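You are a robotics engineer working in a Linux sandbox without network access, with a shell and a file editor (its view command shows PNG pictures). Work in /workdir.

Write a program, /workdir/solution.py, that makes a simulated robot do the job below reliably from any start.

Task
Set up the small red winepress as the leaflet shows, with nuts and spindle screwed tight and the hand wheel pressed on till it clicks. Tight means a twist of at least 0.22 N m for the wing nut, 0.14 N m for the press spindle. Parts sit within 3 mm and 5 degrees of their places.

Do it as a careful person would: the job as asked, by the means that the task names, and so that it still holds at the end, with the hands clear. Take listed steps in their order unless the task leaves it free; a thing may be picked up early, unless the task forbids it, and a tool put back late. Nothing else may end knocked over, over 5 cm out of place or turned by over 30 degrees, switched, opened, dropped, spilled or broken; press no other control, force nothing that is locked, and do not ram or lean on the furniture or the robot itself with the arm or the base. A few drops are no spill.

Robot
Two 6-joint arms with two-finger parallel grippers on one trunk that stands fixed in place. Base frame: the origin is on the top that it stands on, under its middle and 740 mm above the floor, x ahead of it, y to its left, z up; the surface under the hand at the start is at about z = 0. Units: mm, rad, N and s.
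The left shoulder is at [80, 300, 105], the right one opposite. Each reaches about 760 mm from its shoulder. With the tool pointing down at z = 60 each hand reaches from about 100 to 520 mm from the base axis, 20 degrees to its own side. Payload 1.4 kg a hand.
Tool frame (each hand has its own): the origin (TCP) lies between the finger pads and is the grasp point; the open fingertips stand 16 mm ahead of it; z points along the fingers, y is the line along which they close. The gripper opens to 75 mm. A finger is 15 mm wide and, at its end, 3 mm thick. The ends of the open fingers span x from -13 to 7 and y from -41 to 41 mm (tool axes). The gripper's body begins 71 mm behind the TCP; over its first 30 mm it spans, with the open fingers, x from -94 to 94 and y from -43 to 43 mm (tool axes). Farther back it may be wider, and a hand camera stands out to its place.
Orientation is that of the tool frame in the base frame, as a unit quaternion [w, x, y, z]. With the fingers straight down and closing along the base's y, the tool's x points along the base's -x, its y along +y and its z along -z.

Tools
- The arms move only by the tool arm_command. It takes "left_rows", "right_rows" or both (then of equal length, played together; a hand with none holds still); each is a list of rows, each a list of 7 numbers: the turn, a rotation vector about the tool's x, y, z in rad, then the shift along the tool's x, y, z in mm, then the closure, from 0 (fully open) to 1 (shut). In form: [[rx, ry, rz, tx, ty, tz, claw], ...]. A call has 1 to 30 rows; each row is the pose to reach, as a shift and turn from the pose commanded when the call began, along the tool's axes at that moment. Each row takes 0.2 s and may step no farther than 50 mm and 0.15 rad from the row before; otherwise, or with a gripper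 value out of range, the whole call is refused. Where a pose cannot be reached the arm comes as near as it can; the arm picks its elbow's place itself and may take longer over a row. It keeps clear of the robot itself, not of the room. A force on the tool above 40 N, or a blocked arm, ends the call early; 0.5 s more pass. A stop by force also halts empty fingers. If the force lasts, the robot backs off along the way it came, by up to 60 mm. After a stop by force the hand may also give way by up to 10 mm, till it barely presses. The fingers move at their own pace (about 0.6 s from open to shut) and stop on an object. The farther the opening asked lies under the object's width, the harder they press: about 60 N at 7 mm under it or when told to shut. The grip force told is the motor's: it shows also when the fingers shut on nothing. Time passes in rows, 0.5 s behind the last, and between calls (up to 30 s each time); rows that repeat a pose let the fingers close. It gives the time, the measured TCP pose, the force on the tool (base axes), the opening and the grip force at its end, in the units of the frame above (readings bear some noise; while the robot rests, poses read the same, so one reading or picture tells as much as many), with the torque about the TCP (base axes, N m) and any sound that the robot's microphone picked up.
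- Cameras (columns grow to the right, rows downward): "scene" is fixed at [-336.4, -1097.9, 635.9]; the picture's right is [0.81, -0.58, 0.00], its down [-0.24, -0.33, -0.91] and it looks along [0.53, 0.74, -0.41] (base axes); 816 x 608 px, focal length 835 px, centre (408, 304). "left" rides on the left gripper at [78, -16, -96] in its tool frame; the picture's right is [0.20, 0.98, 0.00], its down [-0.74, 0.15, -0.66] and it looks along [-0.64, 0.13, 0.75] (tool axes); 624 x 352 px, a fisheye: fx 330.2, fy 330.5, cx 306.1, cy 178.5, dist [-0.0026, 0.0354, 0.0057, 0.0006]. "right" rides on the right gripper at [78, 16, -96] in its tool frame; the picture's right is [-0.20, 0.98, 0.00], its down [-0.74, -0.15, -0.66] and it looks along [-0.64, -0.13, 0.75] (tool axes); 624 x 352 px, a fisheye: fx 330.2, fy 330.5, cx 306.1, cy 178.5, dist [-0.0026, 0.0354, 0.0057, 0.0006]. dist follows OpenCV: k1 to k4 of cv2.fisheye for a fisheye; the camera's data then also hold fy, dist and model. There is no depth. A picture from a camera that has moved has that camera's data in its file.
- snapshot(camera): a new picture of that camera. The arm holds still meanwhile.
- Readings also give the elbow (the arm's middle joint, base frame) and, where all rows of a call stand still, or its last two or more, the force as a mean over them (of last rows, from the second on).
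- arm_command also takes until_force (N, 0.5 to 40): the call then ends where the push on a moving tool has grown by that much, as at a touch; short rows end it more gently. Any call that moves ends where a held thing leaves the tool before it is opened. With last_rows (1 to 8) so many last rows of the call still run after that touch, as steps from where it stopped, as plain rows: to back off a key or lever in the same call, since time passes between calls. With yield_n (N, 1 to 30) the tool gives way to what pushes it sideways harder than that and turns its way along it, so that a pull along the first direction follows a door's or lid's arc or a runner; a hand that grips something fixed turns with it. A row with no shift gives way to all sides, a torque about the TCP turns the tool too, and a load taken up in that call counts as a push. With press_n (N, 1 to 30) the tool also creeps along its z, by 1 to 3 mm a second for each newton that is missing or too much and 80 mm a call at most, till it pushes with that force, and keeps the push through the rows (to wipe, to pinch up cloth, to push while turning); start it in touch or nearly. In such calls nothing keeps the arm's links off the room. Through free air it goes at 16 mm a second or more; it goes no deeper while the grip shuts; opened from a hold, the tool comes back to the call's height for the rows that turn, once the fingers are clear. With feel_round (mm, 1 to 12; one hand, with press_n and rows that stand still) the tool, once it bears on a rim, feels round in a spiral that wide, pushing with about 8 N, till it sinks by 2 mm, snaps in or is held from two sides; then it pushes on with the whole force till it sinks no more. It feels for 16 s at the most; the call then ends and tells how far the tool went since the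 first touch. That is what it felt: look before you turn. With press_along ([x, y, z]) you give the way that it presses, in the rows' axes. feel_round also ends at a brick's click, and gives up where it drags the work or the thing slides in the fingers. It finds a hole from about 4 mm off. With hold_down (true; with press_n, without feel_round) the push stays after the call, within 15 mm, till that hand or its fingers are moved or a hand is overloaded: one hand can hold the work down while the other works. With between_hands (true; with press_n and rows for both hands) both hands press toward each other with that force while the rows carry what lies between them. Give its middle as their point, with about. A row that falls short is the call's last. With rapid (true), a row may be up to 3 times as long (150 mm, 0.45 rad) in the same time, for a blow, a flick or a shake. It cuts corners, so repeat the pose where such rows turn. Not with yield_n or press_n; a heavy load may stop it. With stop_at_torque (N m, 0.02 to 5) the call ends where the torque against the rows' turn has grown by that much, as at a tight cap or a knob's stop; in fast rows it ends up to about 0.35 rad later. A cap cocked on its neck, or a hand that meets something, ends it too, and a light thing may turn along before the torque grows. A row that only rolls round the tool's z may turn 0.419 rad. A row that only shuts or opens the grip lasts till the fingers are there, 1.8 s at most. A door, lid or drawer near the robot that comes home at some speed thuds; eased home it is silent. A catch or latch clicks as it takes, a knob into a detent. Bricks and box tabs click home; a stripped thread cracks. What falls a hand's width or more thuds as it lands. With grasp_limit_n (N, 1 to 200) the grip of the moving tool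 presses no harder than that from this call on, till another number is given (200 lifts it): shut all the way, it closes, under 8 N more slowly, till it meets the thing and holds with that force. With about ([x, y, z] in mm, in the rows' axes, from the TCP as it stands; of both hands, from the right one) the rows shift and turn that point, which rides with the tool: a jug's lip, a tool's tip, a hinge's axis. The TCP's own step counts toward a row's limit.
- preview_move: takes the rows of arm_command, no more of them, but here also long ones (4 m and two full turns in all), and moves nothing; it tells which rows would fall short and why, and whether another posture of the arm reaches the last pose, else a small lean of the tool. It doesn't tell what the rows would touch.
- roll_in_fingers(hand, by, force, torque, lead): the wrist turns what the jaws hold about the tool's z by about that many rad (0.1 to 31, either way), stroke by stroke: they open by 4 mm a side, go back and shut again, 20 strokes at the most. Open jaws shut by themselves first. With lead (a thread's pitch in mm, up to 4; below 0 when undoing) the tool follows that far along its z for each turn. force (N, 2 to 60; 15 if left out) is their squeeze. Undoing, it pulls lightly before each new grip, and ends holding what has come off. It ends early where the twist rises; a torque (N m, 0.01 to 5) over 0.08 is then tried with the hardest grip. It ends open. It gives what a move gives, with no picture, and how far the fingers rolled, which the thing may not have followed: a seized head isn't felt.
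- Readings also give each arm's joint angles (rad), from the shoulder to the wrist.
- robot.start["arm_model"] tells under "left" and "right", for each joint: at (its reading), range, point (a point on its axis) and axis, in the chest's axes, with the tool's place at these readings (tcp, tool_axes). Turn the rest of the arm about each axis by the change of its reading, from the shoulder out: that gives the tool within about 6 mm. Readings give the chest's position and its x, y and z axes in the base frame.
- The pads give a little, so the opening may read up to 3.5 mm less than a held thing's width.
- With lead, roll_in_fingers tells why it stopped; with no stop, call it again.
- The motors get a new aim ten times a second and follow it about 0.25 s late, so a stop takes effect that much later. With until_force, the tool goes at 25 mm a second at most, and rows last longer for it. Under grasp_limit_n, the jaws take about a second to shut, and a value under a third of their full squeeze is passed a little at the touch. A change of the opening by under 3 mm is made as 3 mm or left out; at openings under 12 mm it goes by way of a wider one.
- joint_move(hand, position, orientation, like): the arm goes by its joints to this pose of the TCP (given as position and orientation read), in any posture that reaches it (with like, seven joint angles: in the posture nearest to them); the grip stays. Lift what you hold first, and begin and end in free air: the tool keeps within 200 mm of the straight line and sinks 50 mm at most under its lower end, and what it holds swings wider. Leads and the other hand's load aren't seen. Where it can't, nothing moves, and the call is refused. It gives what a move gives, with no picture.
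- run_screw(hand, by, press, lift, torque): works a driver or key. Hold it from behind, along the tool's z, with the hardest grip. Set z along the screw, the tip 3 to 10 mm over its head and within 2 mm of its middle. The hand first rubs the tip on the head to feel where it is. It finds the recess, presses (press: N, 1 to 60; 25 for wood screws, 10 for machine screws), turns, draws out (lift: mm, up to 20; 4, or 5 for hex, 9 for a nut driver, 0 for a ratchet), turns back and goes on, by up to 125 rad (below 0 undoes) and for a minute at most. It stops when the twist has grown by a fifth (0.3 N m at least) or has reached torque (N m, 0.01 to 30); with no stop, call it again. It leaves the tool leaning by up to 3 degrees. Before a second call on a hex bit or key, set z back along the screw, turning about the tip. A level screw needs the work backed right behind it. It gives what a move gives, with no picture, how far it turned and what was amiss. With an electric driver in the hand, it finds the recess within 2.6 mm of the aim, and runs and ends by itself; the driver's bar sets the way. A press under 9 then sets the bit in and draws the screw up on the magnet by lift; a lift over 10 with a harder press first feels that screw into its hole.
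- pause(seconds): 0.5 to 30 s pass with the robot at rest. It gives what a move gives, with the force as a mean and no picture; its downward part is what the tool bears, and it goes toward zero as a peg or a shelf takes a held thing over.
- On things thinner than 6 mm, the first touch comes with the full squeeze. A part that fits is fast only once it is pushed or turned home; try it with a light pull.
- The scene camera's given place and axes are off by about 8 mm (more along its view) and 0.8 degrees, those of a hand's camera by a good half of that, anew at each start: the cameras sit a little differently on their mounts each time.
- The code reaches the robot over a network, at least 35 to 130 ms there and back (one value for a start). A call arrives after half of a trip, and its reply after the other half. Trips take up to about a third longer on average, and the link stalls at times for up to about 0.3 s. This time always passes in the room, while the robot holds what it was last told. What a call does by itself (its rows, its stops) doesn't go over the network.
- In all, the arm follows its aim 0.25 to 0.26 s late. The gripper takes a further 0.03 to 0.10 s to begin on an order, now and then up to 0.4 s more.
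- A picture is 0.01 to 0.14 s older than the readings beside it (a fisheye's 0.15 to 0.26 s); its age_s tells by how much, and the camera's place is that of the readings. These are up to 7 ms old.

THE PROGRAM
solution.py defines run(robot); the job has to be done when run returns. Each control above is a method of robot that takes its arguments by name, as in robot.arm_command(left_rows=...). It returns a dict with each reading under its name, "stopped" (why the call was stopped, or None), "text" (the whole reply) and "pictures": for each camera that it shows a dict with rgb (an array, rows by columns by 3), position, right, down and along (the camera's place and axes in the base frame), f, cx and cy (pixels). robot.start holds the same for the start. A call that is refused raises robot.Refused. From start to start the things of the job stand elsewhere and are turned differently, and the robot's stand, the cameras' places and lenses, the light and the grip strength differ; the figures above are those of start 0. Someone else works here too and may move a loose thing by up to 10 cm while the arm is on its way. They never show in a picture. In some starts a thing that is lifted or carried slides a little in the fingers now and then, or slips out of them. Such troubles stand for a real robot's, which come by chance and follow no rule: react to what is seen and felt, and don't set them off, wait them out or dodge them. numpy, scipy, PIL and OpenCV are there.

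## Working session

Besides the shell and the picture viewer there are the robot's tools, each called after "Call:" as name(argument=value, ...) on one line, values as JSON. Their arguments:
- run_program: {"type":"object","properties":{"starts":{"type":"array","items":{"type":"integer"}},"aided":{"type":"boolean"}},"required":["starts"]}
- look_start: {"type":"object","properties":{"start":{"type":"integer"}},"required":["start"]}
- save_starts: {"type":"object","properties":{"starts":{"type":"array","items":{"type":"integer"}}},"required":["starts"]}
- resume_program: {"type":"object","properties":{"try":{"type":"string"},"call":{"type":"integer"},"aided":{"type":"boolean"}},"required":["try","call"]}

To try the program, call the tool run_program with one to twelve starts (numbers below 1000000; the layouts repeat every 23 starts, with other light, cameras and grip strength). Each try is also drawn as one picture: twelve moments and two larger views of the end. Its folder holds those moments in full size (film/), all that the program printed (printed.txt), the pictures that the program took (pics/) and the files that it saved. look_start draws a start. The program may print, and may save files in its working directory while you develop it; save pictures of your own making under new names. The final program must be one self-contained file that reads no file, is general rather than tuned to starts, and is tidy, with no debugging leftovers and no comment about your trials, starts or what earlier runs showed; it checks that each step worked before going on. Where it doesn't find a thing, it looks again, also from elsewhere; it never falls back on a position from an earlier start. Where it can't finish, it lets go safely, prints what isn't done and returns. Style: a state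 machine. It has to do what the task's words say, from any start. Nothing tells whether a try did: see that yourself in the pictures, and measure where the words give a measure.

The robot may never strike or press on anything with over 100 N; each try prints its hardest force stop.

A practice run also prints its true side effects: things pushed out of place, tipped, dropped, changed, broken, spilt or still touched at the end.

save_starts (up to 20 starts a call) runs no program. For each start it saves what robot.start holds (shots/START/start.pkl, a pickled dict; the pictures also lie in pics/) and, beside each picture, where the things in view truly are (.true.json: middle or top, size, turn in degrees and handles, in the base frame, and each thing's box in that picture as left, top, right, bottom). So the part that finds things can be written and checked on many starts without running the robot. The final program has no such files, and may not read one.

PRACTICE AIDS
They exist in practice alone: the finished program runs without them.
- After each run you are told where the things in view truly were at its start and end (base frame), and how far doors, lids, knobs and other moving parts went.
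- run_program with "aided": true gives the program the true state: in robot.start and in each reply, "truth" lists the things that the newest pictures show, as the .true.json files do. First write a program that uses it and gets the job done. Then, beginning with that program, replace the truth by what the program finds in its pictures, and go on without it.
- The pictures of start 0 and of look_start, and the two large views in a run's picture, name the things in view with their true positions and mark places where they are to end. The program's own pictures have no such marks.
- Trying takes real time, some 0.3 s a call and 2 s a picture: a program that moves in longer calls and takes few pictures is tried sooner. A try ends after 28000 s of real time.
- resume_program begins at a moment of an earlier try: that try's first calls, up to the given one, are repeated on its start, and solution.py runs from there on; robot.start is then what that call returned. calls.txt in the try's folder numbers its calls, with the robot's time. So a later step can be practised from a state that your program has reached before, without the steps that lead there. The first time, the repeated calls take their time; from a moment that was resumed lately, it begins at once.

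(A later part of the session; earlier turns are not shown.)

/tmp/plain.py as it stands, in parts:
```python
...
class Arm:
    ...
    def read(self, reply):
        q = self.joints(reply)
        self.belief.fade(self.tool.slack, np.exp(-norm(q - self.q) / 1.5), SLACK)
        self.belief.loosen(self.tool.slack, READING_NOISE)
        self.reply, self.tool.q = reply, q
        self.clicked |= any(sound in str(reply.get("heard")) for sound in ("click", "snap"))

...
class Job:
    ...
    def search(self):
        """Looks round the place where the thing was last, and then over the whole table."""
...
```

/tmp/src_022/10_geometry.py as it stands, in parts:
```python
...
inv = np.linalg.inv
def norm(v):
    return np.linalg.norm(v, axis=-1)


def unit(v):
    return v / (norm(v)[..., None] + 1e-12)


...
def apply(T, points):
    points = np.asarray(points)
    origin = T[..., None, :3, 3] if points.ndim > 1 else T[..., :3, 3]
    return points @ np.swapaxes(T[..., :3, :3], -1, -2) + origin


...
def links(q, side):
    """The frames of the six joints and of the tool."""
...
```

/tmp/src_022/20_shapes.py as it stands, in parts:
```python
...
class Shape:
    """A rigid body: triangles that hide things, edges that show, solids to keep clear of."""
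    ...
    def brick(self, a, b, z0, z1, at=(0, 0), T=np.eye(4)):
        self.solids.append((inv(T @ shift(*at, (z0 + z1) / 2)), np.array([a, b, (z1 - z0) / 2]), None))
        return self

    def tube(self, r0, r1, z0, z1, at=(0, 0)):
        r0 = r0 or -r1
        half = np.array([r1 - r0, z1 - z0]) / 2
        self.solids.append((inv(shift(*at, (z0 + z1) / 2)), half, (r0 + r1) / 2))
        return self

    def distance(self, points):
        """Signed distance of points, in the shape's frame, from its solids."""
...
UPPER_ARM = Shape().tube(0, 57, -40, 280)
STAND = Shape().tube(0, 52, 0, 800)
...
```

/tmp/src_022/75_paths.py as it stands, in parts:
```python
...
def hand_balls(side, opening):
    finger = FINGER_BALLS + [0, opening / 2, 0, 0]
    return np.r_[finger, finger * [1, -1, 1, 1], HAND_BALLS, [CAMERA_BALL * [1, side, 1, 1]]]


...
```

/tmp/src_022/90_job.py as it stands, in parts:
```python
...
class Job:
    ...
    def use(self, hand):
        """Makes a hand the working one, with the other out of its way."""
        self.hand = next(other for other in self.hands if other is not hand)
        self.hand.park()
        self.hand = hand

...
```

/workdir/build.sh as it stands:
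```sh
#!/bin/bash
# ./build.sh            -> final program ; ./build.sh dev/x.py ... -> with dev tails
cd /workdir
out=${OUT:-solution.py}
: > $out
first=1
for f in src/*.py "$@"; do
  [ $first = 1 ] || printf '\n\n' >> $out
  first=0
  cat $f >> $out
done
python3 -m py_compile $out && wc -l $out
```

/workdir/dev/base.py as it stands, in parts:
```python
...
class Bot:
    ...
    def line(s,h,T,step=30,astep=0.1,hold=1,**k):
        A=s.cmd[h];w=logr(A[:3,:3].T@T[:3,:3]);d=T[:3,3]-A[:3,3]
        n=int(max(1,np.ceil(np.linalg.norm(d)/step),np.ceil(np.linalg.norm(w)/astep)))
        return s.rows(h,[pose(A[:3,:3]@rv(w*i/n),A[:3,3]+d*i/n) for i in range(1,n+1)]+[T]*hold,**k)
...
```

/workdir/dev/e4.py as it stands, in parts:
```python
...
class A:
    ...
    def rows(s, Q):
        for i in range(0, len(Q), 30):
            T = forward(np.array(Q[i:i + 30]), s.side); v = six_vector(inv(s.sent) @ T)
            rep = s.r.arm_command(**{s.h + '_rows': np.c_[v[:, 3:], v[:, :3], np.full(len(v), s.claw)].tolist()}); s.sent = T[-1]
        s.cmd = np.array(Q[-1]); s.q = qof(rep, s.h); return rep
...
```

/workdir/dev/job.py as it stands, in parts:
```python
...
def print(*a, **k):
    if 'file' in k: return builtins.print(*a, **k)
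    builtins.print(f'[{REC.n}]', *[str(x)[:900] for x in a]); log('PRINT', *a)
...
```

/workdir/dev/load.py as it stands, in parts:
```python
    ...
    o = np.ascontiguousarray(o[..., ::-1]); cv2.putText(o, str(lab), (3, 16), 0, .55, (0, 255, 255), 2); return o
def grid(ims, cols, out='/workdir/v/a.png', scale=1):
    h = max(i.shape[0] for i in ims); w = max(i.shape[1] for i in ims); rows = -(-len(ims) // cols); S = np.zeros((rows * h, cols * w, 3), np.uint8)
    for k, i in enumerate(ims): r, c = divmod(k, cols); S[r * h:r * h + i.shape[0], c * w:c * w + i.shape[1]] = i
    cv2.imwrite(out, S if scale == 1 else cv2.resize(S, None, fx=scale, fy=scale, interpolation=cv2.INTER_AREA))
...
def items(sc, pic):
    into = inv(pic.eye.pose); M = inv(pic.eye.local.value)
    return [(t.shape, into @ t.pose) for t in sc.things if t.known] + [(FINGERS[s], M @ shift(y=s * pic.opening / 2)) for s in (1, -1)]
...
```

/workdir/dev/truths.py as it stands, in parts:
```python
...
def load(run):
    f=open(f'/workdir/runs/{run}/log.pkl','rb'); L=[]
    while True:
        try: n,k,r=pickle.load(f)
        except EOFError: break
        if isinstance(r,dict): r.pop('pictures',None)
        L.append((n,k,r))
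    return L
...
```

Call:
run_program(starts=[6], aided=true)

```text
start 6: the program ran to its end; ended at 44 s after 902 calls; force stops 0; side effects: none; picture: runs/023_start6/film.png
truly, at the start (base frame, mm): juice beaker middle [478.0, -249.0, 20.0], turned 90.0 degrees; stave ring middle [562.0, 134.0, 11.0], turned -96.0 degrees; oak stave middle [225.0, 268.0, 51.0], turned -91.0 degrees; oak stave middle [225.0, 225.0, 51.0], turned -91.0 degrees; oak stave middle [224.0, 182.0, 51.0], turned -91.0 degrees; oak stave middle [224.0, 139.0, 51.0], turned -91.0 degrees; oak stave middle [283.0, 267.0, 51.0], turned -91.0 degrees; oak stave middle [283.0, 224.0, 51.0], turned -91.0 degrees; oak stave middle [282.0, 181.0, 51.0], turned -91.0 degrees; oak stave middle [282.0, 138.0, 51.0], turned -91.0 degrees; basket hoop middle [410.0, 184.0, 9.0], turned 179.0 degrees; pomace parcel middle [164.0, -254.0, 18.0], turned 5.0 degrees; oak plunger middle [413.0, -365.0, 33.0], turned -80.0 degrees; press yoke middle [313.0, 44.0, 7.0], turned -180.0 degrees; wing nut middle [121.0, -400.0, 9.0], turned -130.0 degrees; wing nut middle [255.0, -535.0, 9.0], turned 85.0 degrees
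truly, at the end (base frame, mm): juice beaker middle [478.0, -249.0, 20.0], turned 90.0 degrees; stave ring middle [562.0, 134.0, 11.0], turned -96.0 degrees; oak stave middle [225.0, 268.0, 51.0], turned -91.0 degrees; oak stave middle [225.0, 225.0, 51.0], turned -91.0 degrees; oak stave middle [224.0, 182.0, 51.0], turned -91.0 degrees; oak stave middle [224.0, 139.0, 51.0], turned -91.0 degrees; oak stave middle [283.0, 267.0, 51.0], turned -91.0 degrees; oak stave middle [283.0, 224.0, 51.0], turned -91.0 degrees; oak stave middle [282.0, 181.0, 51.0], turned -91.0 degrees; oak stave middle [282.0, 138.0, 51.0], turned -91.0 degrees; basket hoop middle [410.0, 184.0, 9.0], turned 179.0 degrees; pomace parcel middle [164.0, -254.0, 18.0], turned 5.0 degrees; oak plunger middle [413.0, -365.0, 33.0], turned -80.0 degrees; press yoke middle [313.0, 44.0, 7.0], turned -180.0 degrees; wing nut middle [121.0, -400.0, 9.0], turned -130.0 degrees; wing nut middle [255.0, -535.0, 9.0], turned 85.0 degrees
y 4.0 mm and 0.0 rad; no clear posture reaches the last pose from here)", 'right hand would fall short': "row 20, 21, 22, 23, 24, 25, 26, 27, 28, 29 (row 20: the arm would meet the robot's body; short by 4.0 mm and 0.0 rad; no clear posture reaches the last pose from here)", 'truth': [{'name': 'juice beaker', 'centre': [478.0, -249.0, 20.0], 'size': [54.0, 51.0, 40.0], 'yaw': 90.0, 'tilt': 0, 'foot_top_z': [0.0, 40.0]}, {'name': 'stave ring', 'centre': [562.0, 134.0, 11.0], 'size': [113.0, 113.0, 22.0], 'yaw': -96.0, 'tilt': 0, 'foot_top_z': [0.0, 22.0]}, {'name': 'oak stave', 'centre': [225.0, 268.0, 51.0], 'size': [12.0, 26.0, 90.0], 'yaw': -91.0, 'tilt': 0, 'foot_top_z': [6.0, 96.0]}, {'name': 'oak stave', 'centre': [225.0, 225.0, 51.0], 'size': [12.0, 26.0, 90.0], 'yaw':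 -91.0, 'tilt': 0, 'foot_top_z': [6.0, 96.0]}, {'name': 'oak stave', 'centre': [224.0, 182.0, 51.0], 'size': [12.0, 26.0, 90.0], 'yaw': -91.0, 'tilt': 0, 'foot_top_z': [6.0, 96.0]}, {'name': 'oak stave', 'centre': [224.0, 139.0, 51.0], 'size': [12.0, 26.0, 90.0], 'yaw': -91.0, 'tilt': 0, 'foot_top_z': [6.0, 96.0]}, {'name': 'oak stave', 'centre': [283.0, 267.0, 51.0], 'size': [12.0, 26.0, 90.0], 'yaw': -91.0, 'tilt': 0, 'foot_top_z': [6.0, 96.0]}, {'name': 'oak stave', 'centre': [283.0, 224.0, 51.0], 'size': [12.0, 26.0, 90.0], 'yaw': -91.0, 'tilt': 0, 'foot_top_z': [6.0, 96.0]}, {'name': 'oak stave', 'centre': [282.0, 181.0, 51.0], 'size': [12.0, 26.0, 90.0], 'yaw': -91.0, 'tilt': 0, 'foot_top_z': [6.0, 96.0]}, {'name': 'oak stave', 'centre': [282.0, 138.0, 51.0], 'size': [12.0, 26.0, 90.0], 'yaw': -91.0, 'tilt': 0, 'foot_top_z': [6.0, 96.0]}, {'name': 'basket hoop', 'centre': [410.0, 184.0, 9.0], 'size': [116.0, 116.0, 17.0], 'yaw': 179.0, 'tilt': 0, 'foot_top_z': [0.0, 17.0]}, {'name': 'pomace parcel', 'centre': [164.0, -254.0, 18.0], 'size': [58.0, 58.0, 36.0], 'yaw': 5.0, 'tilt': 0, 'foot_top_z': [0.0, 36.0]}, {'name': 'oak plunger', 'centre': [413.0, -365.0, 33.0], 'size': [73.0, 73.0, 66.0], 'yaw': -80.0, 'tilt': 0, 'foot_top_z': [0.0, 66.0]}, {'name': 'press yoke', 'centre': [313.0, 44.0, 7.0], 'size': [210.0, 28.0, 14.0], 'yaw': -180.0, 'tilt': 0, 'foot_top_z': [0.0, 14.0]}, {'name': 'wing nut', 'centre': [121.0, -400.0, 9.0], 'size': [38.0, 17.0, 22.0], 'yaw': -130.0, 'tilt': 90, 'foot_top_z': [0.0, 17.0]}, {'name': 'wing nut', 'centre': [255.0, -535.0, 9.0], 'size': [38.0, 17.0, 22.0], 'yaw': 85.0, 'tilt': 90, 'foot_top_z': [0.0, 17.0]}], 'pictures': {}}
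900 163.570454120636
```

```bash
cd /workdir; cp runs/023_start6/body.pkl v/body.pkl; OUT=/tmp/plain.py ./build.sh; cat > dev/b1.py <<'E'
import pickle,re,collections
exec(open('/tmp/plain.py').read())
np.set_printoptions(precision=1,suppress=True,linewidth=200)
D=pickle.load(open('/workdir/v/body.pkl','rb'))
C=collections.Counter(); rows=[]
for side,pole,poses,q,rep in D:
    if isinstance(rep,str): C['refused '+rep[:60]]+=1; continue
    k=[k for k in rep if 'short' in k]
    if not k: C['ok']+=1; rows.append((side,pole,poses,q,None,None)); continue
    s=rep[k[0]]; m=re.search(r'\(row (\d+): ([^;]*);',s)
    C[m.group(2)]+=1
    rows.append((side,pole,poses,q,int(m.group(1))-1,m.group(2)))
if __name__=='__main__':
  print(C)
  print(collections.Counter((r[1],r[4]==0,r[5]) for r in rows))
E
python3 dev/b1.py
```

```text
2656 /tmp/plain.py
Counter({"the arm would meet the robot's body": 749, 'ok': 104, 'joint 6 at its end (1 is at the shoulder)': 35, 'joint 4 at its end (1 is at the shoulder)': 9, "the arm can't take that pose from this posture": 1, 'joint 3 at its end (1 is at the shoulder)': 1, 'joint 4, 6 at its end (1 is at the shoulder)': 1})
Counter({(False, False, "the arm would meet the robot's body"): 437, (True, False, "the arm would meet the robot's body"): 174, (True, True, "the arm would meet the robot's body"): 72, (False, True, "the arm would meet the robot's body"): 66, (False, False, None): 54, (True, False, None): 50, (False, True, 'joint 6 at its end (1 is at the shoulder)'): 20, (True, True, 'joint 6 at its end (1 is at the shoulder)'): 15, (True, True, 'joint 4 at its end (1 is at the shoulder)'): 6, (False, True, 'joint 4 at its end (1 is at the shoulder)'): 3, (False, True, "the arm can't take that pose from this posture"): 1, (False, True, 'joint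 3 at its end (1 is at the shoulder)'): 1, (False, True, 'joint 4, 6 at its end (1 is at the shoulder)'): 1})
```

```bash
cd /workdir; cat > dev/b2.py <<'E'
__name__='x'; exec(open('/workdir/dev/b1.py').read())
import matplotlib; matplotlib.use('Agg'); import matplotlib.pyplot as plt
B=[(s,p,(P[k]+P[k-1])/2,(q[k]+q[k-1])/2) for s,p,P,q,k,w in rows if k and 'body' in w]
fig,ax=plt.subplots(2,3,figsize=(16,10))
for i,pole in enumerate((False,True)):
    b=[x for x in B if x[1]==pole]
    T=np.array([x[2] for x in b]); side=np.array([x[0] for x in b])
    c=np.c_[60+0*side,300*side] *(not pole)
    rel=T[:,:2,3]-c; r=norm(rel); out=(T[:,:2,2]*unit(rel)).sum(1)
    s=ax[i,0].scatter(r,T[:,2,3],c=out,s=12,cmap='jet'); plt.colorbar(s); ax[i,0].set_title('r z, colour outward')
    s=ax[i,1].scatter(rel[:,0],rel[:,1]*side,c=T[:,2,3],s=12,cmap='jet'); plt.colorbar(s); ax[i,1].set_aspect(1)
    s=ax[i,2].scatter(out,r,c=T[:,2,3],s=12,cmap='jet')
plt.tight_layout(); plt.savefig('/workdir/v/a.png',dpi=70)
E
python3 dev/b2.py
```

```text
Traceback (most recent call last):
  File "/workdir/dev/b2.py", line 2, in <module>
    import matplotlib; matplotlib.use('Agg'); import matplotlib.pyplot as plt
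    ^^^^^^^^^^^^^^^^^
ModuleNotFoundError: No module named 'matplotlib'
```

View /workdir/v/a.png

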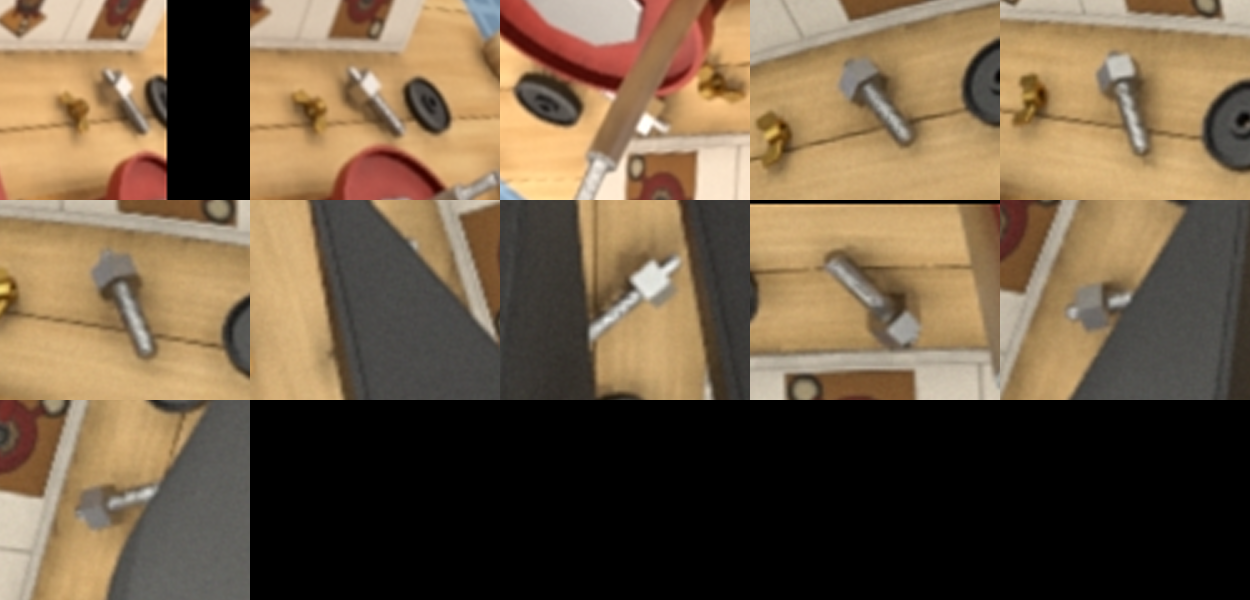

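```bash
cd /workdir; cat > dev/plot.py <<'E'
import cv2, numpy as np
def scatter(x,y,c,title,size=(520,420)):
    im=np.full((size[1],size[0],3),255,np.uint8); lo=np.array([x.min(),y.min()]); hi=np.array([x.max(),y.max()])
    f=lambda a,b:(int(40+(a-lo[0])/(hi[0]-lo[0])*(size[0]-50)),int(size[1]-25-(b-lo[1])/(hi[1]-lo[1])*(size[1]-45)))
    for k in (0,1):
        st=10**np.floor(np.log10((hi[k]-lo[k])/3)); st*=2 if (hi[k]-lo[k])/st>12 else 1
        for v in np.arange(np.ceil(lo[k]/st)*st,hi[k],st):
            a,b=(f(v,lo[1]),f(v,hi[1])) if k==0 else (f(lo[0],v),f(hi[0],v)); cv2.line(im,a,b,(220,220,220))
            cv2.putText(im,f'{v:g}'[:5],(a[0]-12,a[1]+15) if k==0 else (2,a[1]+4),0,0.38,(0,0,0))
    col=cv2.applyColorMap(np.uint8(255*(c-c.min())/(np.ptp(c)+1e-9))[:,None],cv2.COLORMAP_JET)[:,0]
    for a,b,k in zip(x,y,col): cv2.circle(im,f(a,b),2,tuple(int(v) for v in k),-1)
    cv2.putText(im,f'{title} [{c.min():.2g}..{c.max():.3g}]',(45,13),0,0.45,(0,0,0)); return im
def show(rows): cv2.imwrite('/workdir/v/a.png',np.vstack([np.hstack(r) for r in rows]))
E
cat > dev/b2.py <<'E'
__name__='x'; exec(open('/workdir/dev/b1.py').read()); exec(open('/workdir/dev/plot.py').read())
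B=[(s,p,(P[k]+P[k-1])/2,(q[k]+q[k-1])/2) for s,p,P,q,k,w in rows if k and 'body' in w]
R=[]
for i,pole in enumerate((False,True)):
    b=[x for x in B if x[1]==pole]
    T=np.array([x[2] for x in b]); side=np.array([x[0] for x in b])
    c=np.c_[60+0*side,300*side] *(not pole)
    rel=T[:,:2,3]-c; r=norm(rel); out=(T[:,:2,2]*unit(rel)).sum(1)
    R.append([scatter(r,T[:,2,3],out,'r z outward'),scatter(rel[:,0],rel[:,1]*side,T[:,2,3],'xy z'),scatter(out,r,T[:,2,3],'out r z')])
show(R)
E
python3 dev/b2.py
```

```text
(no output)
```

View /workdir/v/a.png

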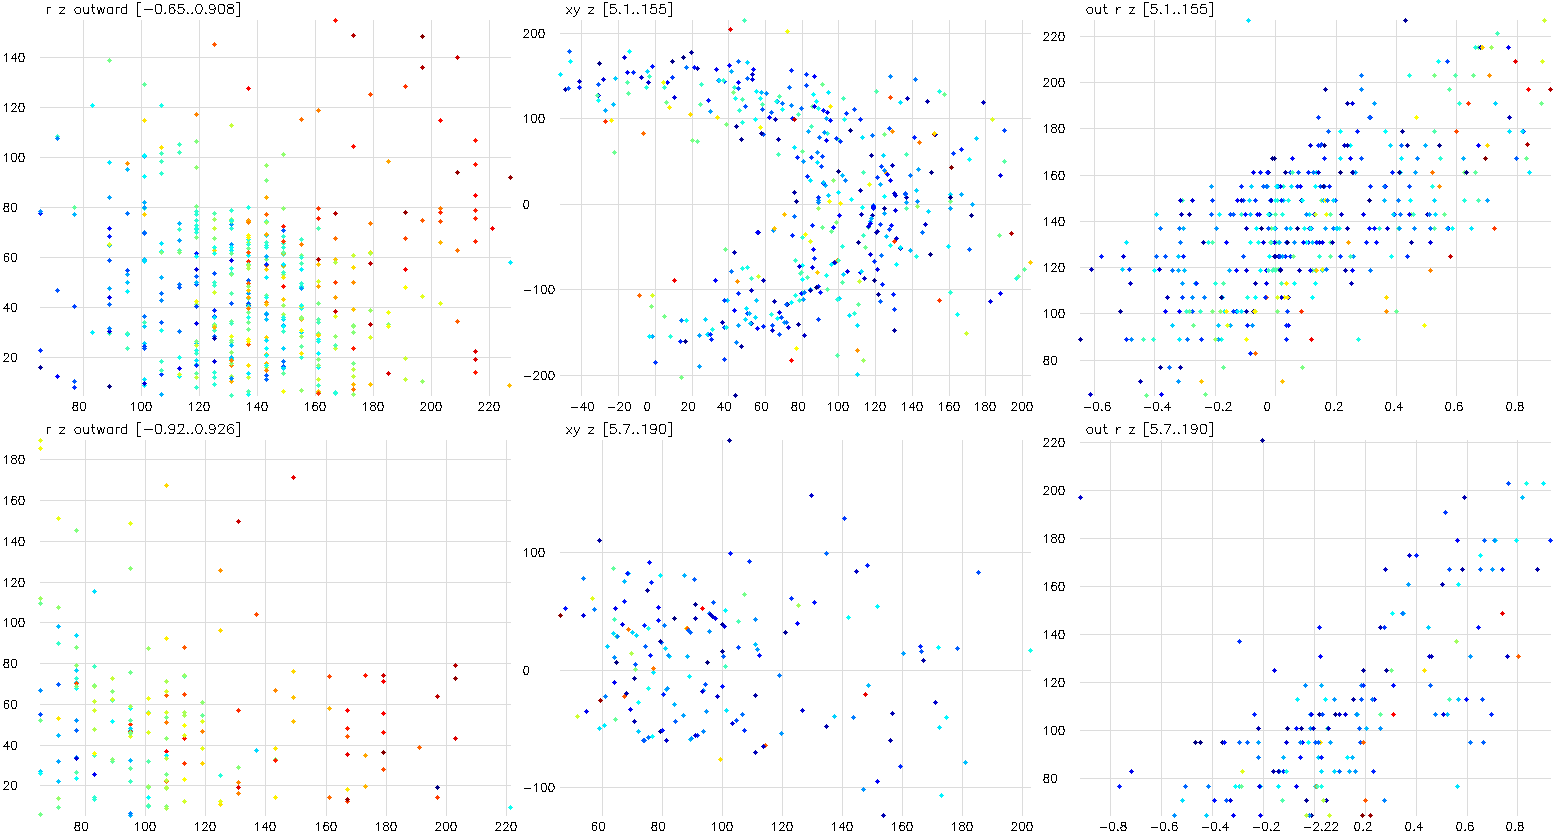

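```bash
cd /workdir; cat > dev/b3.py <<'E'
__name__='x'; exec(open('/workdir/dev/b1.py').read()); exec(open('/workdir/dev/plot.py').read())
B=[(s,p,(P[k]+P[k-1])/2,(q[k]+q[k-1])/2) for s,p,P,q,k,w in rows if k and 'body' in w]
POLE=Shape().tube(0,52,0,800); 
def parts(side,q):
    fr=links(q,side); hb=hand_balls(side,52.5); pts=apply(fr[6],hb[:,:3]); out={}
    base=Shape().tube(0,58,0,150,(60,300*side)); plate=Shape().brick(38,102,0,10,(50,300*side))
    for n,d in (('pole',POLE.distance(pts)),('base',base.distance(pts)),('plate',plate.distance(pts)),('upper',UPPER_ARM.distance(apply(inv(fr[1]),pts)))):
        d=d-hb[:,3]; out[n]=(d.min(),hb[d.argmin()],pts[d.argmin()])
    return out
import collections
res=collections.defaultdict(list)
for s,p,T,q in B:
    o=parts(s,q); n=min(o,key=lambda k:o[k][0]); res[n].append((o[n][0],*o[n][1],*o[n][2],s,q[0]))
R=[]
for n,v in res.items():
    v=np.array(v); print(n,len(v),np.percentile(v[:,0],[0,5,25,50,75,95,100]))
    R.append([scatter(v[:,7],v[:,0],v[:,3],n+' z(ball) vs room; col tool z',(520,280)),scatter(v[:,5],v[:,6]*v[:,8],v[:,0],'xy room',(520,280)),scatter(v[:,1],v[:,3],v[:,0],'ball x z room',(520,280))])
show(R)
E
python3 dev/b3.py
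```

```text
pole 175 [-74.3 -60.1 -35.1 -22.3  -7.5   5.6  25.8]
upper 366 [-36.  -28.7 -19.   -9.2  -2.4  20.   42.8]
plate 49 [-5.8 -2.8  8.4 13.9 22.4 31.1 33.9]
base 21 [-27.6 -21.6 -17.8 -11.   -1.9  15.2  16.8]
```

View /workdir/v/a.png

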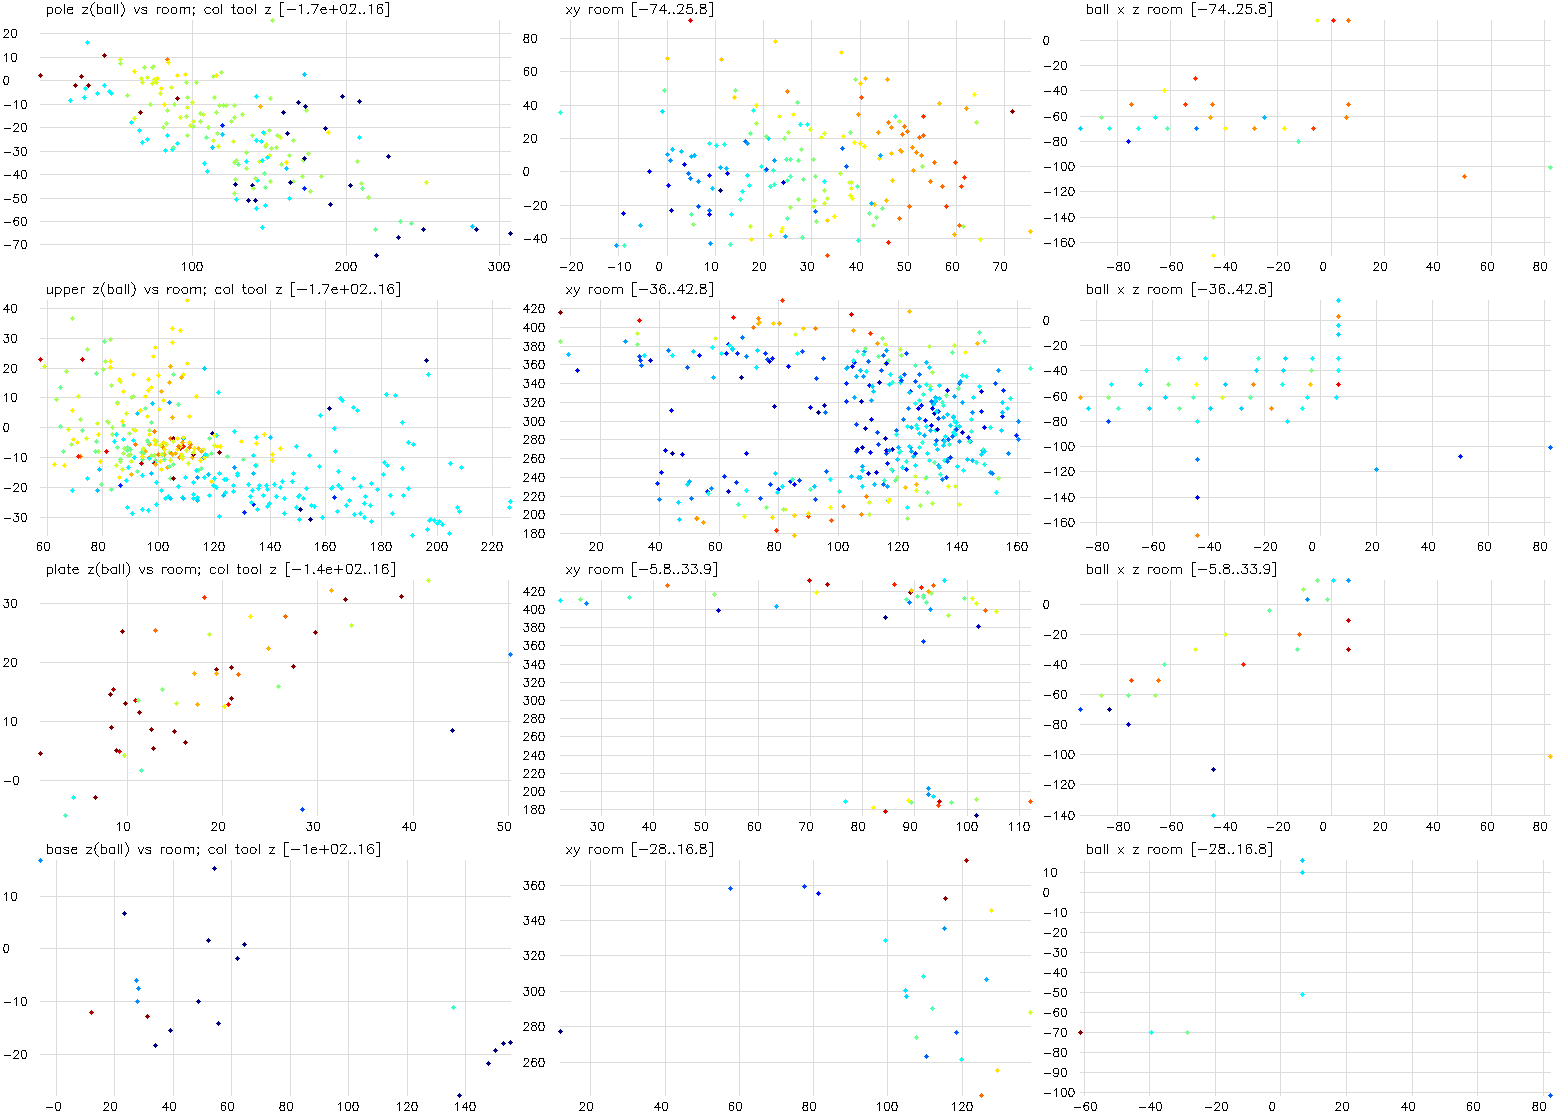

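```bash
cd /workdir; cat > dev/b4.py <<'E'
__name__='x'; exec(open('/workdir/dev/b1.py').read()); exec(open('/workdir/dev/plot.py').read())
from scipy.optimize import minimize
fing=lambda side,op: hand_balls(side,op)
P=[]
for s,p,T,q,k,w in rows:
    if k==0: continue
    T=T[:k] if k else T
    hb=hand_balls(s,52.5); hb=hb[hb[:,3]<5]
    pts=apply(T,hb[:,:3]).reshape(-1,3)*[1,s,1]; P.append(pts)
P=np.concatenate(P)
ims=[]
for z in (5,20,35,50,65,80,100,130):
    im=np.full((640,380,3),255,np.uint8)
    sel=P[np.abs(P[:,2]-z)<7.5]
    for x,y in sel[:,:2]:
        u,v=int((x+20)*1.8),int((300-y)*1.8+320)
        if 0<=u<380 and 0<=v<640: im[v:v+2,u:u+2]=(0,0,200)
    for g in range(0,200,20): cv2.line(im,(int((g+20)*1.8),0),(int((g+20)*1.8),640),(200,200,200) if g!=60 else (0,150,0))
    for g in range(-160,161,20): cv2.line(im,(0,int(g*1.8+320)),(380,int(g*1.8+320)),(200,200,200) if g%100 else (0,150,0))
    cv2.putText(im,f'z {z}',(5,20),0,0.6,(0,0,0)); ims.append(im)
show([ims[:4],ims[4:]])
E
python3 dev/b4.py
```

```text
(no output)
```

View /workdir/v/a.png

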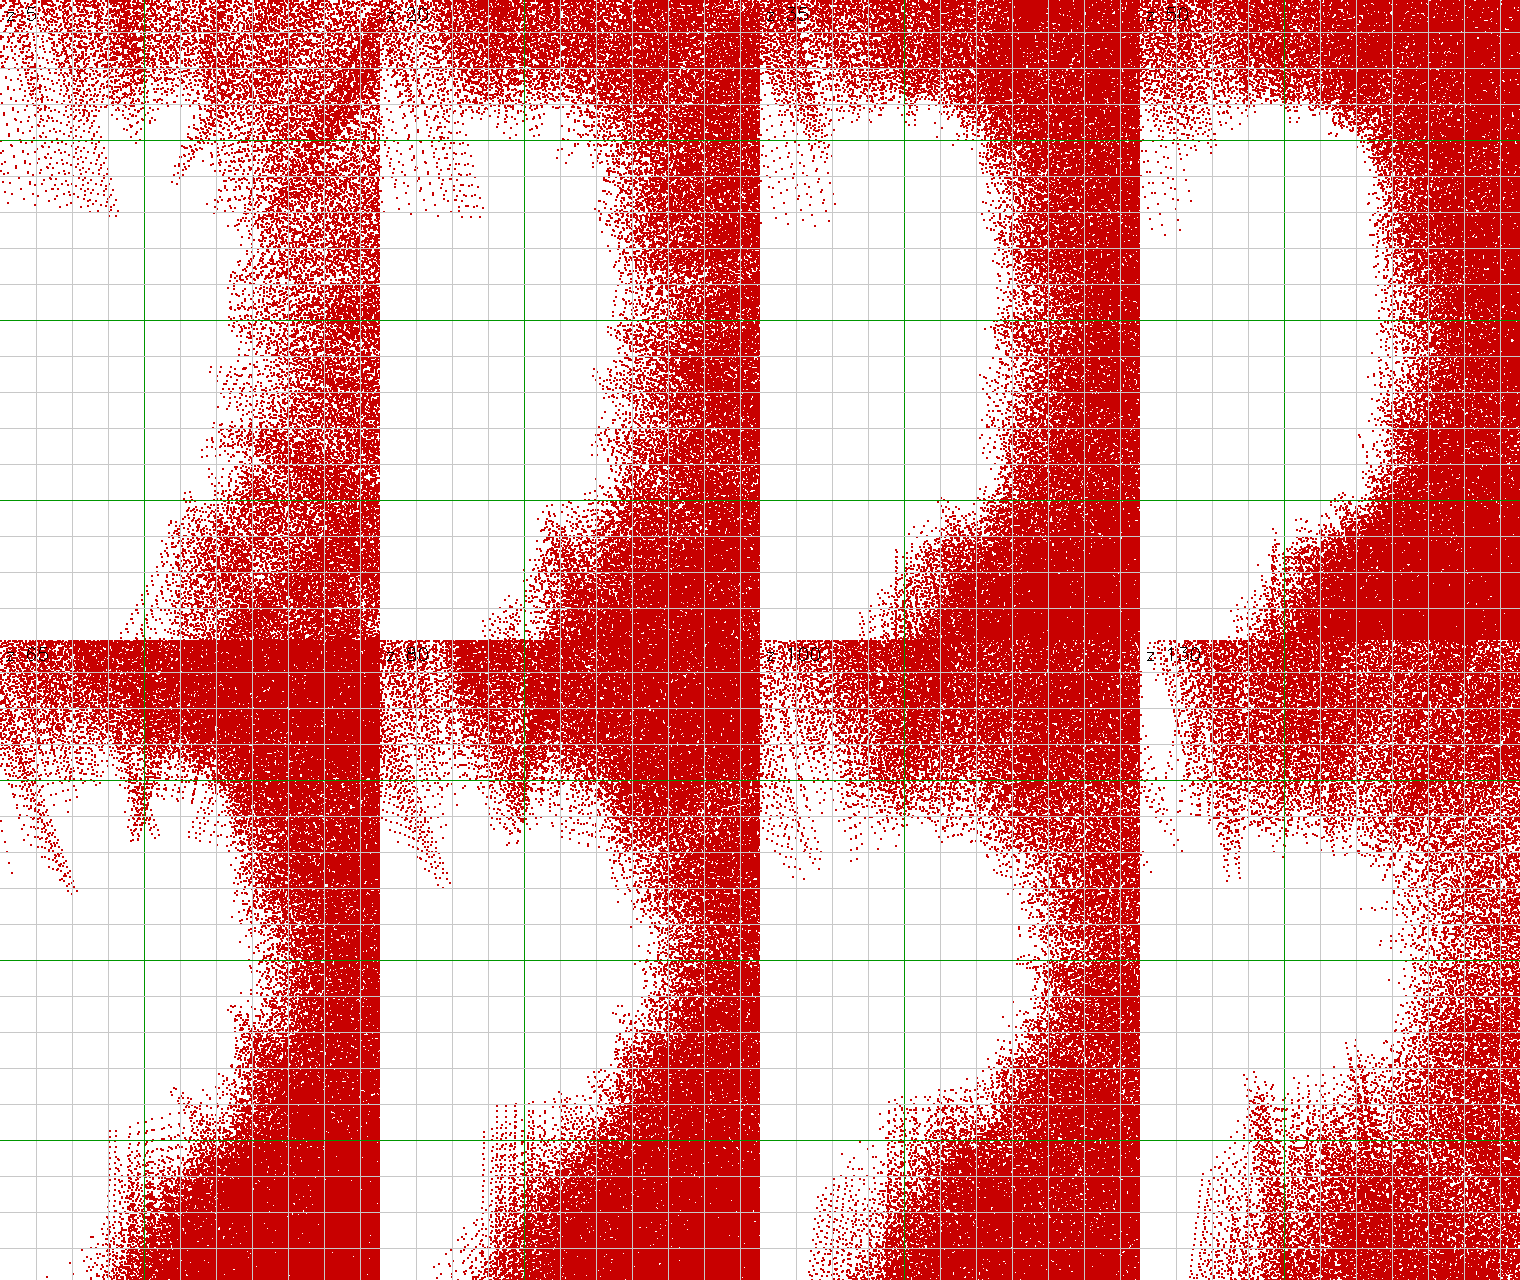

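```bash
cd /workdir; cat > dev/b5.py <<'E'
__name__='x'; exec(open('/workdir/dev/b1.py').read()); exec(open('/workdir/dev/plot.py').read())
B=[(s,p,(P[k]+P[k-1])/2,(q[k]+q[k-1])/2) for s,p,P,q,k,w in rows if k and 'body' in w]
pts=[];rad=[];old=[]
for s,p,T,q in B:
    fr=links(q,s); hb=hand_balls(s,52.5); x=apply(fr[6],hb[:,:3])
    old.append(np.minimum(STAND.distance(x),UPPER_ARM.distance(apply(inv(fr[1]),x)))-hb[:,3]); pts.append(x*[1,s,1]); rad.append(hb[:,3])
pts,rad,old=np.array(pts),np.array(rad),np.array(old).min(1)
sel=(old>-6)&~np.array([b[1] for b in B]); print(sel.sum())
out=[]
for x0,z0,L in itertools.product((45,50,55,60,65),(20,30,40,50),(50,60,70,80,90)):
    d=(np.sqrt((pts[...,0]-x0)**2+(pts[...,2]-z0)**2+(np.abs(pts[...,1]-300)-L).clip(0)**2)-rad).min(1)
    R=np.percentile(d[old>0],95); m=np.minimum(d-R,old)[sel]; out.append((np.mean(m),x0,z0,L,R,np.percentile(d-R,5)))
for o in sorted(out)[::-1][:6]: print(np.round(o,1))
out=[]
for x0,z1,L in itertools.product((45,50,55,60,65),(50,60,70,80,90),(50,60,70,80,90)):
    r=np.sqrt((pts[...,0]-x0)**2+(np.abs(pts[...,1]-300)-L).clip(0)**2)
    for R in range(40,80):
        d=(np.maximum(r-R,pts[...,2]-z1)-rad).min(1)
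        if (np.minimum(d,old)[sel]>0).mean()<0.03: break
    m=np.minimum(d,old)[sel]; out.append((np.mean(m),x0,z1,L,R,m.max()))
for o in sorted(out)[::-1][:6]: print(np.round(o,1))
print('pole', np.sort(old[np.array([b[1] for b in B])])[-20:])
for b,o in zip(B,old):
    if b[1] and o>3: print(b[0],b[2][:3,3],b[2][:3,2],round(o,1))
E
python3 dev/b5.py
```

```text
186
[-79.8  45.   30.   90.  133.3 -99.6]
[ -80.    45.    40.    90.   130.9 -101.6]
[ -80.7   50.    40.    90.   128.4 -100.1]
[ -80.9   45.    20.    90.   137.5 -101.6]
[-81.4  55.   40.   90.  125.9 -98.6]
[-81.6  50.   30.   90.  131.7 -99.4]
[-6.6 65.  60.  80.  45.   2.3]
[-6.9 45.  50.  50.  79.   6.6]
[-7.1 60.  60.  70.  55.   2.3]
[-7.3 55.  60.  70.  58.   2.3]
[-7.3 60.  70.  70.  53.   1. ]
[-7.4 65.  70.  80.  44.   1.7]
pole [ 1.3  1.6  2.1  2.1  2.3  2.7  2.7  3.3  3.8  5.5  5.8  5.8  7.2  7.7  8.8  8.8 10.6 16.3 25.4 25.8]
1 [122.9  60.5  37.5] [-0.  -0.7 -0.8] 25.8
-1 [103.4  45.6  22.9] [-0.1  0.9 -0.5] 3.3
1 [120.9  31.9  10.7] [ 0.4 -0.5 -0.7] 8.8
1 [129.7 148.3  19.4] [-0.5 -0.8 -0.4] 25.4
-1 [  59.1 -110.1   12.1] [-0.1 -0.3 -1. ] 5.8
1 [134.6  98.8  48. ] [ 0.8 -0.1 -0.5] 16.3
-1 [73.9 59.8 48.1] [-0.6  0.3 -0.7] 10.6
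-1 [109.1 -92.5  38.3] [-0.  -0.4 -0.9] 5.8
1 [ 79.9 -51.4  32.4] [-0.8 -0.5 -0.4] 8.8
1 [143.5 -40.2  51.5] [ 0.4  0.3 -0.9] 5.5
-1 [94.8 -6.3  6.3] [-0.4  0.1 -0.9] 7.7
1 [75.1 67.5 10.4] [-0.1  0.1 -1. ] 3.8
1 [110.9 -69.8  16.1] [-0.  -0.9 -0.4] 7.2
```

```bash
cd /workdir; cat dev/ed.py; cat dev/load.py; cat dev/keep.py; cat dev/dbg.py; cat dev/z13.py; cat dev/rp.py; ls runs/022_start6/ck; grep -n "CHOOSE\|plan nut\|PRINT" runs/022_start6/dev.txt | tail -40
```

```text
def sub(f,a,b,n=1):
    f='/workdir/src/'+[x for x in __import__('os').listdir('/workdir/src') if x.startswith(str(f))][0]
    s=open(f).read(); assert s.count(a)>=1,(f,a); open(f,'w').write(s.replace(a,b,n))
def block(f,start,end,new):
    f='/workdir/src/'+[x for x in __import__('os').listdir('/workdir/src') if x.startswith(str(f))][0]
    s=open(f).read(); i=s.index(start); j=s.index(end,i+1) if end else len(s); open(f,'w').write(s[:i]+new+s[j:])
import glob, pickle, sys, time
for _f in sorted(glob.glob('/workdir/src/*.py')): exec(compile(open(_f).read(), _f, 'exec'))
np.set_printoptions(precision=2, suppress=True, linewidth=200)
def readlog(run):
    run = '/workdir/runs/' + run
    with open(run + '/log.pkl', 'rb') as f:
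        while True:
            try: n, k, r = pickle.load(f)
            except Exception: return
            if isinstance(r, dict):
                for p in (r.get('pictures') or {}).values(): p['rgb'] = cv2.imdecode(p['rgb'], 1)
            yield n, k, r
def crop(im, cx, cy, w, h, z, lab='', gain=1.0):
    M = np.float32([[z, 0, -(cx - w / 2) * z + (z - 1) / 2], [0, z, -(cy - h / 2) * z + (z - 1) / 2]])
    o = cv2.warpAffine(im, M, (int(w * z), int(h * z)), flags=cv2.INTER_CUBIC)
    if gain != 1: o = (255 * (o / 255.) ** (1 / gain)).astype(np.uint8)
    o = np.ascontiguousarray(o[..., ::-1]); cv2.putText(o, str(lab), (3, 16), 0, .55, (0, 255, 255), 2); return o
def grid(ims, cols, out='/workdir/v/a.png', scale=1):
    h = max(i.shape[0] for i in ims); w = max(i.shape[1] for i in ims); rows = -(-len(ims) // cols); S = np.zeros((rows * h, cols * w, 3), np.uint8)
    for k, i in enumerate(ims): r, c = divmod(k, cols); S[r * h:r * h + i.shape[0], c * w:c * w + i.shape[1]] = i
    cv2.imwrite(out, S if scale == 1 else cv2.resize(S, None, fx=scale, fy=scale, interpolation=cv2.INTER_AREA))
class Replay:
    class Refused(Exception): pass
    class End(BaseException): pass
    def __init__(s, run, stop=1e9):
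        s.it = readlog(run); s.start = next(s.it)[2]; s.truth = {}; s.n = 0; s.stop = stop; s.note(s.start)
    def note(s, r):
        for t in r.get('truth') or []: s.truth[(t['name'].split()[-1], *t['centre'][:2])] = t
    def __getattr__(s, name):
        if name.startswith('__'): raise AttributeError(name)
        def call(**k):
            s.n += 1
            n, k0, r = next(s.it, (None,) * 3)
            if n != name or s.n > s.stop: raise s.End(f'call {s.n}: {name} vs {n}')
            if isinstance(r, str): raise s.Refused(r)
            s.note(r); return r
        return call
def draw(pic, items, z=2, gain=1.2, box=None, lab=''):
    x0, y0, w, h = box or (0, 0, *pic.size); im = crop(pic.rgb, x0 + w / 2, y0 + h / 2, w, h, z, lab, gain)
    for i, (sh, T) in enumerate(items):
        P, *_ = outline(sh, T, 5 / z / 330); P = apply(T, P); P = P[pic.inside(pic.project(P))]
        for j, (o, U) in enumerate(items):
            if j != i: P = P[~hidden(P, apply(U, o.triangles))]
        for u, v in (pic.project(P) - [x0, y0] + .5) * z - .5: cv2.rectangle(im, (int(u), int(v)), (int(u) + 1, int(v) + (z > 2)), (0, 255, 0), -1)
    return im
def items(sc, pic):
    into = inv(pic.eye.pose); M = inv(pic.eye.local.value)
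    return [(t.shape, into @ t.pose) for t in sc.things if t.known] + [(FINGERS[s], M @ shift(y=s * pic.opening / 2)) for s in (1, -1)]
exec(open('/workdir/dev/keep.py').read())
import pickle, io
def _names():
    g = globals(); m = {id(v): ('g', k) for k, v in g.items() if isinstance(v, (type, Shape))}
    m.update({id(v): ('s', k) for k, v in SHAPES.items()})
    m.update({id(v): ('p', k) for k, v in g.get('PARTS', {}).items()}); return m
def save(obj, path):
    m = _names()
    class P(pickle.Pickler):
        def persistent_id(s, o):
            if type(o).__name__ in ('Recorder', 'Replay', 'Fake') : return ('r', 0)
            return m.get(id(o))
    with open(path, 'wb') as f: P(f).dump(obj)
def restore(path, robot=None):
    class U(pickle.Unpickler):
        def persistent_load(s, p): return robot if p[0] == 'r' else {'g': globals(), 's': SHAPES, 'p': globals().get('PARTS')}[p[0]][p[1]]
    with open(path, 'rb') as f: return U(f).load()
# dev helpers: overlays of every examined picture, checkpoints
def _crop(im, cx, cy, w, h, z, lab='', gain=1.0):
    M = np.float32([[z, 0, -(cx - w / 2) * z + (z - 1) / 2], [0, z, -(cy - h / 2) * z + (z - 1) / 2]])
    o = cv2.warpAffine(im, M, (int(w * z), int(h * z)), flags=cv2.INTER_CUBIC)
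    return np.ascontiguousarray((255 * (o / 255.) ** (1 / gain)).astype(np.uint8)[..., ::-1])
LOGF = None
def log(*a):
    global LOGF
    LOGF = LOGF or open('dev.txt', 'w')
    print(f'[{REC.n}]', *a, file=LOGF, flush=True)
def fmt(T):
    v = six_vector(T) if np.ndim(T) == 2 else T
    return '(' + ' '.join(f'{x:.1f}' for x in v[:3]) + ' | ' + ' '.join(f'{x/DEG:.1f}' for x in v[3:]) + ')'
_snap = Arm.snapshot
def _snapshot(s, eye=None):
    global LAST
    LAST = _snap(s, eye); return LAST
Arm.snapshot = _snapshot
def overlay(sc, pic, name):
    im = _crop(pic.rgb, 312, 176, 624, 352, 2, gain=1.25)
    for sg in sc.sightings([pic], sc.parts(), 2):
        if sg.edges.count:
            for u, v in (sg.edges.uv + .5) * 2 - .5: cv2.rectangle(im, (int(u), int(v)), (int(u) + 1, int(v) + 1), (0, 255, 0), -1)
    cv2.putText(im, f'{REC.n} {name}', (330, 60), 0, .8, (0, 255, 255), 2); os.makedirs('ov', exist_ok=True)
    cv2.imwrite(f'ov/{REC.n:04d}.jpg', im, [cv2.IMWRITE_JPEG_QUALITY, 90])
_exam = Scene.examine
def _examine(s, arm, thing, *a, **k):
    l0, t0 = thing.local.value, arm.pose; r = _exam(s, arm, thing, *a, **k)
    log(f' examine {thing.kind} sup {r:.2f} moved', fmt(inv(l0) @ thing.local.value), 'tool', fmt(inv(t0) @ arm.pose)); overlay(s, LAST, thing.kind); return r
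Scene.examine = _examine
def truth(kind, near):
    for r in reversed(REC.truths):
        L = [t for t in r if kind in t['name'].split()[-1]]
        if L:
            t = min(L, key=lambda t: norm(np.array(t['centre']) - near)); return t['centre'], t['yaw'], t['tilt']
START = int(os.getcwd().split('start')[-1].split('_')[0])
exec(open('/workdir/dev/rp.py').read())
_run=Pilot.run
def run_(s,path,free=True):
    if s.arm.held:
        print(R.n,'rooms',s.room(np.r_[[s.arm.q],path],s.arm.opening).round())
        print((s.arm.tool.pose_at(path)@s.arm.held.local.value)[:8,:3,3].round())
        print([ (t.pose[:3,3].round().tolist(),t.known) for t in sc.all('stave')])
    _run(s,path,free)
Pilot.run=run_
go()
# generic replay: exec'd by a script that defines patches in PATCH(); args SRC RUN ck stop
import sys,os
src=sys.argv[1]
exec(open('/workdir/dev/load.py').read().replace('/workdir/src/',src+'/'))
run,n,stop=sys.argv[2],int(sys.argv[3]),int(sys.argv[4])
R=Replay(run,stop)
for _ in range(n): next(R.it);R.n+=1
job,state,_,_=restore(f'/workdir/runs/{run}/ck/{n:04d}.pkl',R)
for a in job.scene.arms: a.robot=R
sc=job.scene
def go():
    global state
    try:
        while state is not State.DONE: state=job.step(state)
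    except Replay.End as e: print('end',e)
0046.pkl
0081.pkl
0105.pkl
0128.pkl
0149.pkl
0170.pkl
0190.pkl
0208.pkl
0232.pkl
0254.pkl
0276.pkl
0300.pkl
0325.pkl
0362.pkl
0387.pkl
0418.pkl
0443.pkl
0472.pkl
0642.pkl
0646.pkl
0650.pkl
0654.pkl
0658.pkl
0662.pkl
0666.pkl
0670.pkl
0674.pkl
0678.pkl
206:[300] CHOOSE stave t 731 real 1094 cpu 136
225:[325] CHOOSE stave t 797 real 1188 cpu 145
248:[362] CHOOSE stave t 908 real 1329 cpu 158
267:[387] CHOOSE hoop t 974 real 1411 cpu 169
289:[418] CHOOSE plunger t 1049 real 1511 cpu 181
308:[443] CHOOSE yoke t 1113 real 1611 cpu 189
309:[443]  plan nut right cost 2.5 w 37.6 pitch 75 spot False seat (0.0 -90.0 180.3 | 0.0 0.0 0.0)
388:[631] PRINT STOPPED 631 arm_command stopped in row 13 (right hand): the torque grew by the amount asked; the commanded pose is now the measured one
399:[642] CHOOSE nut t 1526 real 2308 cpu 205
400:[642]  plan nut right cost 1.1 w 18 pitch -25 spot True seat (0.0 90.0 180.3 | 0.0 0.0 0.0)
403:[644] PRINT FETCH: the right arm stopped short: out of reach
405:[646] CHOOSE nut t 1540 real 2322 cpu 210
406:[646]  plan nut right cost 1.8 w 18 pitch -10 spot True seat (0.0 90.0 180.3 | 0.0 0.0 0.0)
409:[648] PRINT FETCH: the right arm stopped short: out of reach
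411:[650] CHOOSE nut t 1550 real 2334 cpu 215
412:[650]  plan nut right cost 1.9 w 18 pitch -40 spot True seat (0.0 90.0 180.3 | 0.0 0.0 0.0)
415:[652] PRINT FETCH: the right arm stopped short: out of reach
417:[654] CHOOSE nut t 1560 real 2345 cpu 220
418:[654]  plan nut right cost 3.5 w 18 pitch -25 spot True seat (0.0 90.0 180.3 | 0.0 0.0 0.0)
421:[656] PRINT FETCH: the right arm stopped short: out of reach
423:[658] CHOOSE nut t 1569 real 2355 cpu 225
424:[658]  plan nut right cost 3.9 w 18 pitch -10 spot True seat (0.0 90.0 180.3 | 0.0 0.0 0.0)
427:[660] PRINT FETCH: the right arm stopped short: out of reach
429:[662] CHOOSE nut t 1580 real 2367 cpu 230
430:[662]  plan nut right cost 3.9 w 18 pitch -40 spot True seat (0.0 90.0 180.3 | 0.0 0.0 0.0)
433:[664] PRINT FETCH: the right arm stopped short: out of reach
435:[666] CHOOSE nut t 1590 real 2378 cpu 235
436:[666]  plan nut right cost 5.6 w 18 pitch -10 spot True seat (0.0 90.0 180.3 | 0.0 0.0 0.0)
439:[668] PRINT FETCH: the right arm stopped short: out of reach
441:[670] CHOOSE nut t 1600 real 2390 cpu 239
442:[670]  plan nut right cost 5.6 w 18 pitch -40 spot True seat (0.0 90.0 180.3 | 0.0 0.0 0.0)
445:[672] PRINT FETCH: the right arm stopped short: out of reach
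447:[674] CHOOSE nut t 1610 real 2401 cpu 244
448:[674]  plan nut right cost 6.8 w 18 pitch -25 spot True seat (0.0 90.0 180.3 | 0.0 0.0 0.0)
451:[676] PRINT FETCH: the right arm stopped short: out of reach
453:[678] CHOOSE nut t 1619 real 2414 cpu 249
454:[678]  plan nut right cost 7.6 w 18 pitch -10 spot True seat (0.0 90.0 180.3 | 0.0 0.0 0.0)
457:[680] PRINT FETCH: the right arm stopped short: out of reach
459:[683] PRINT left ['nut', 'spindle', 'wheel']
460:[683] PRINT calls 683 t 1635 real 2429 cpu 254
```

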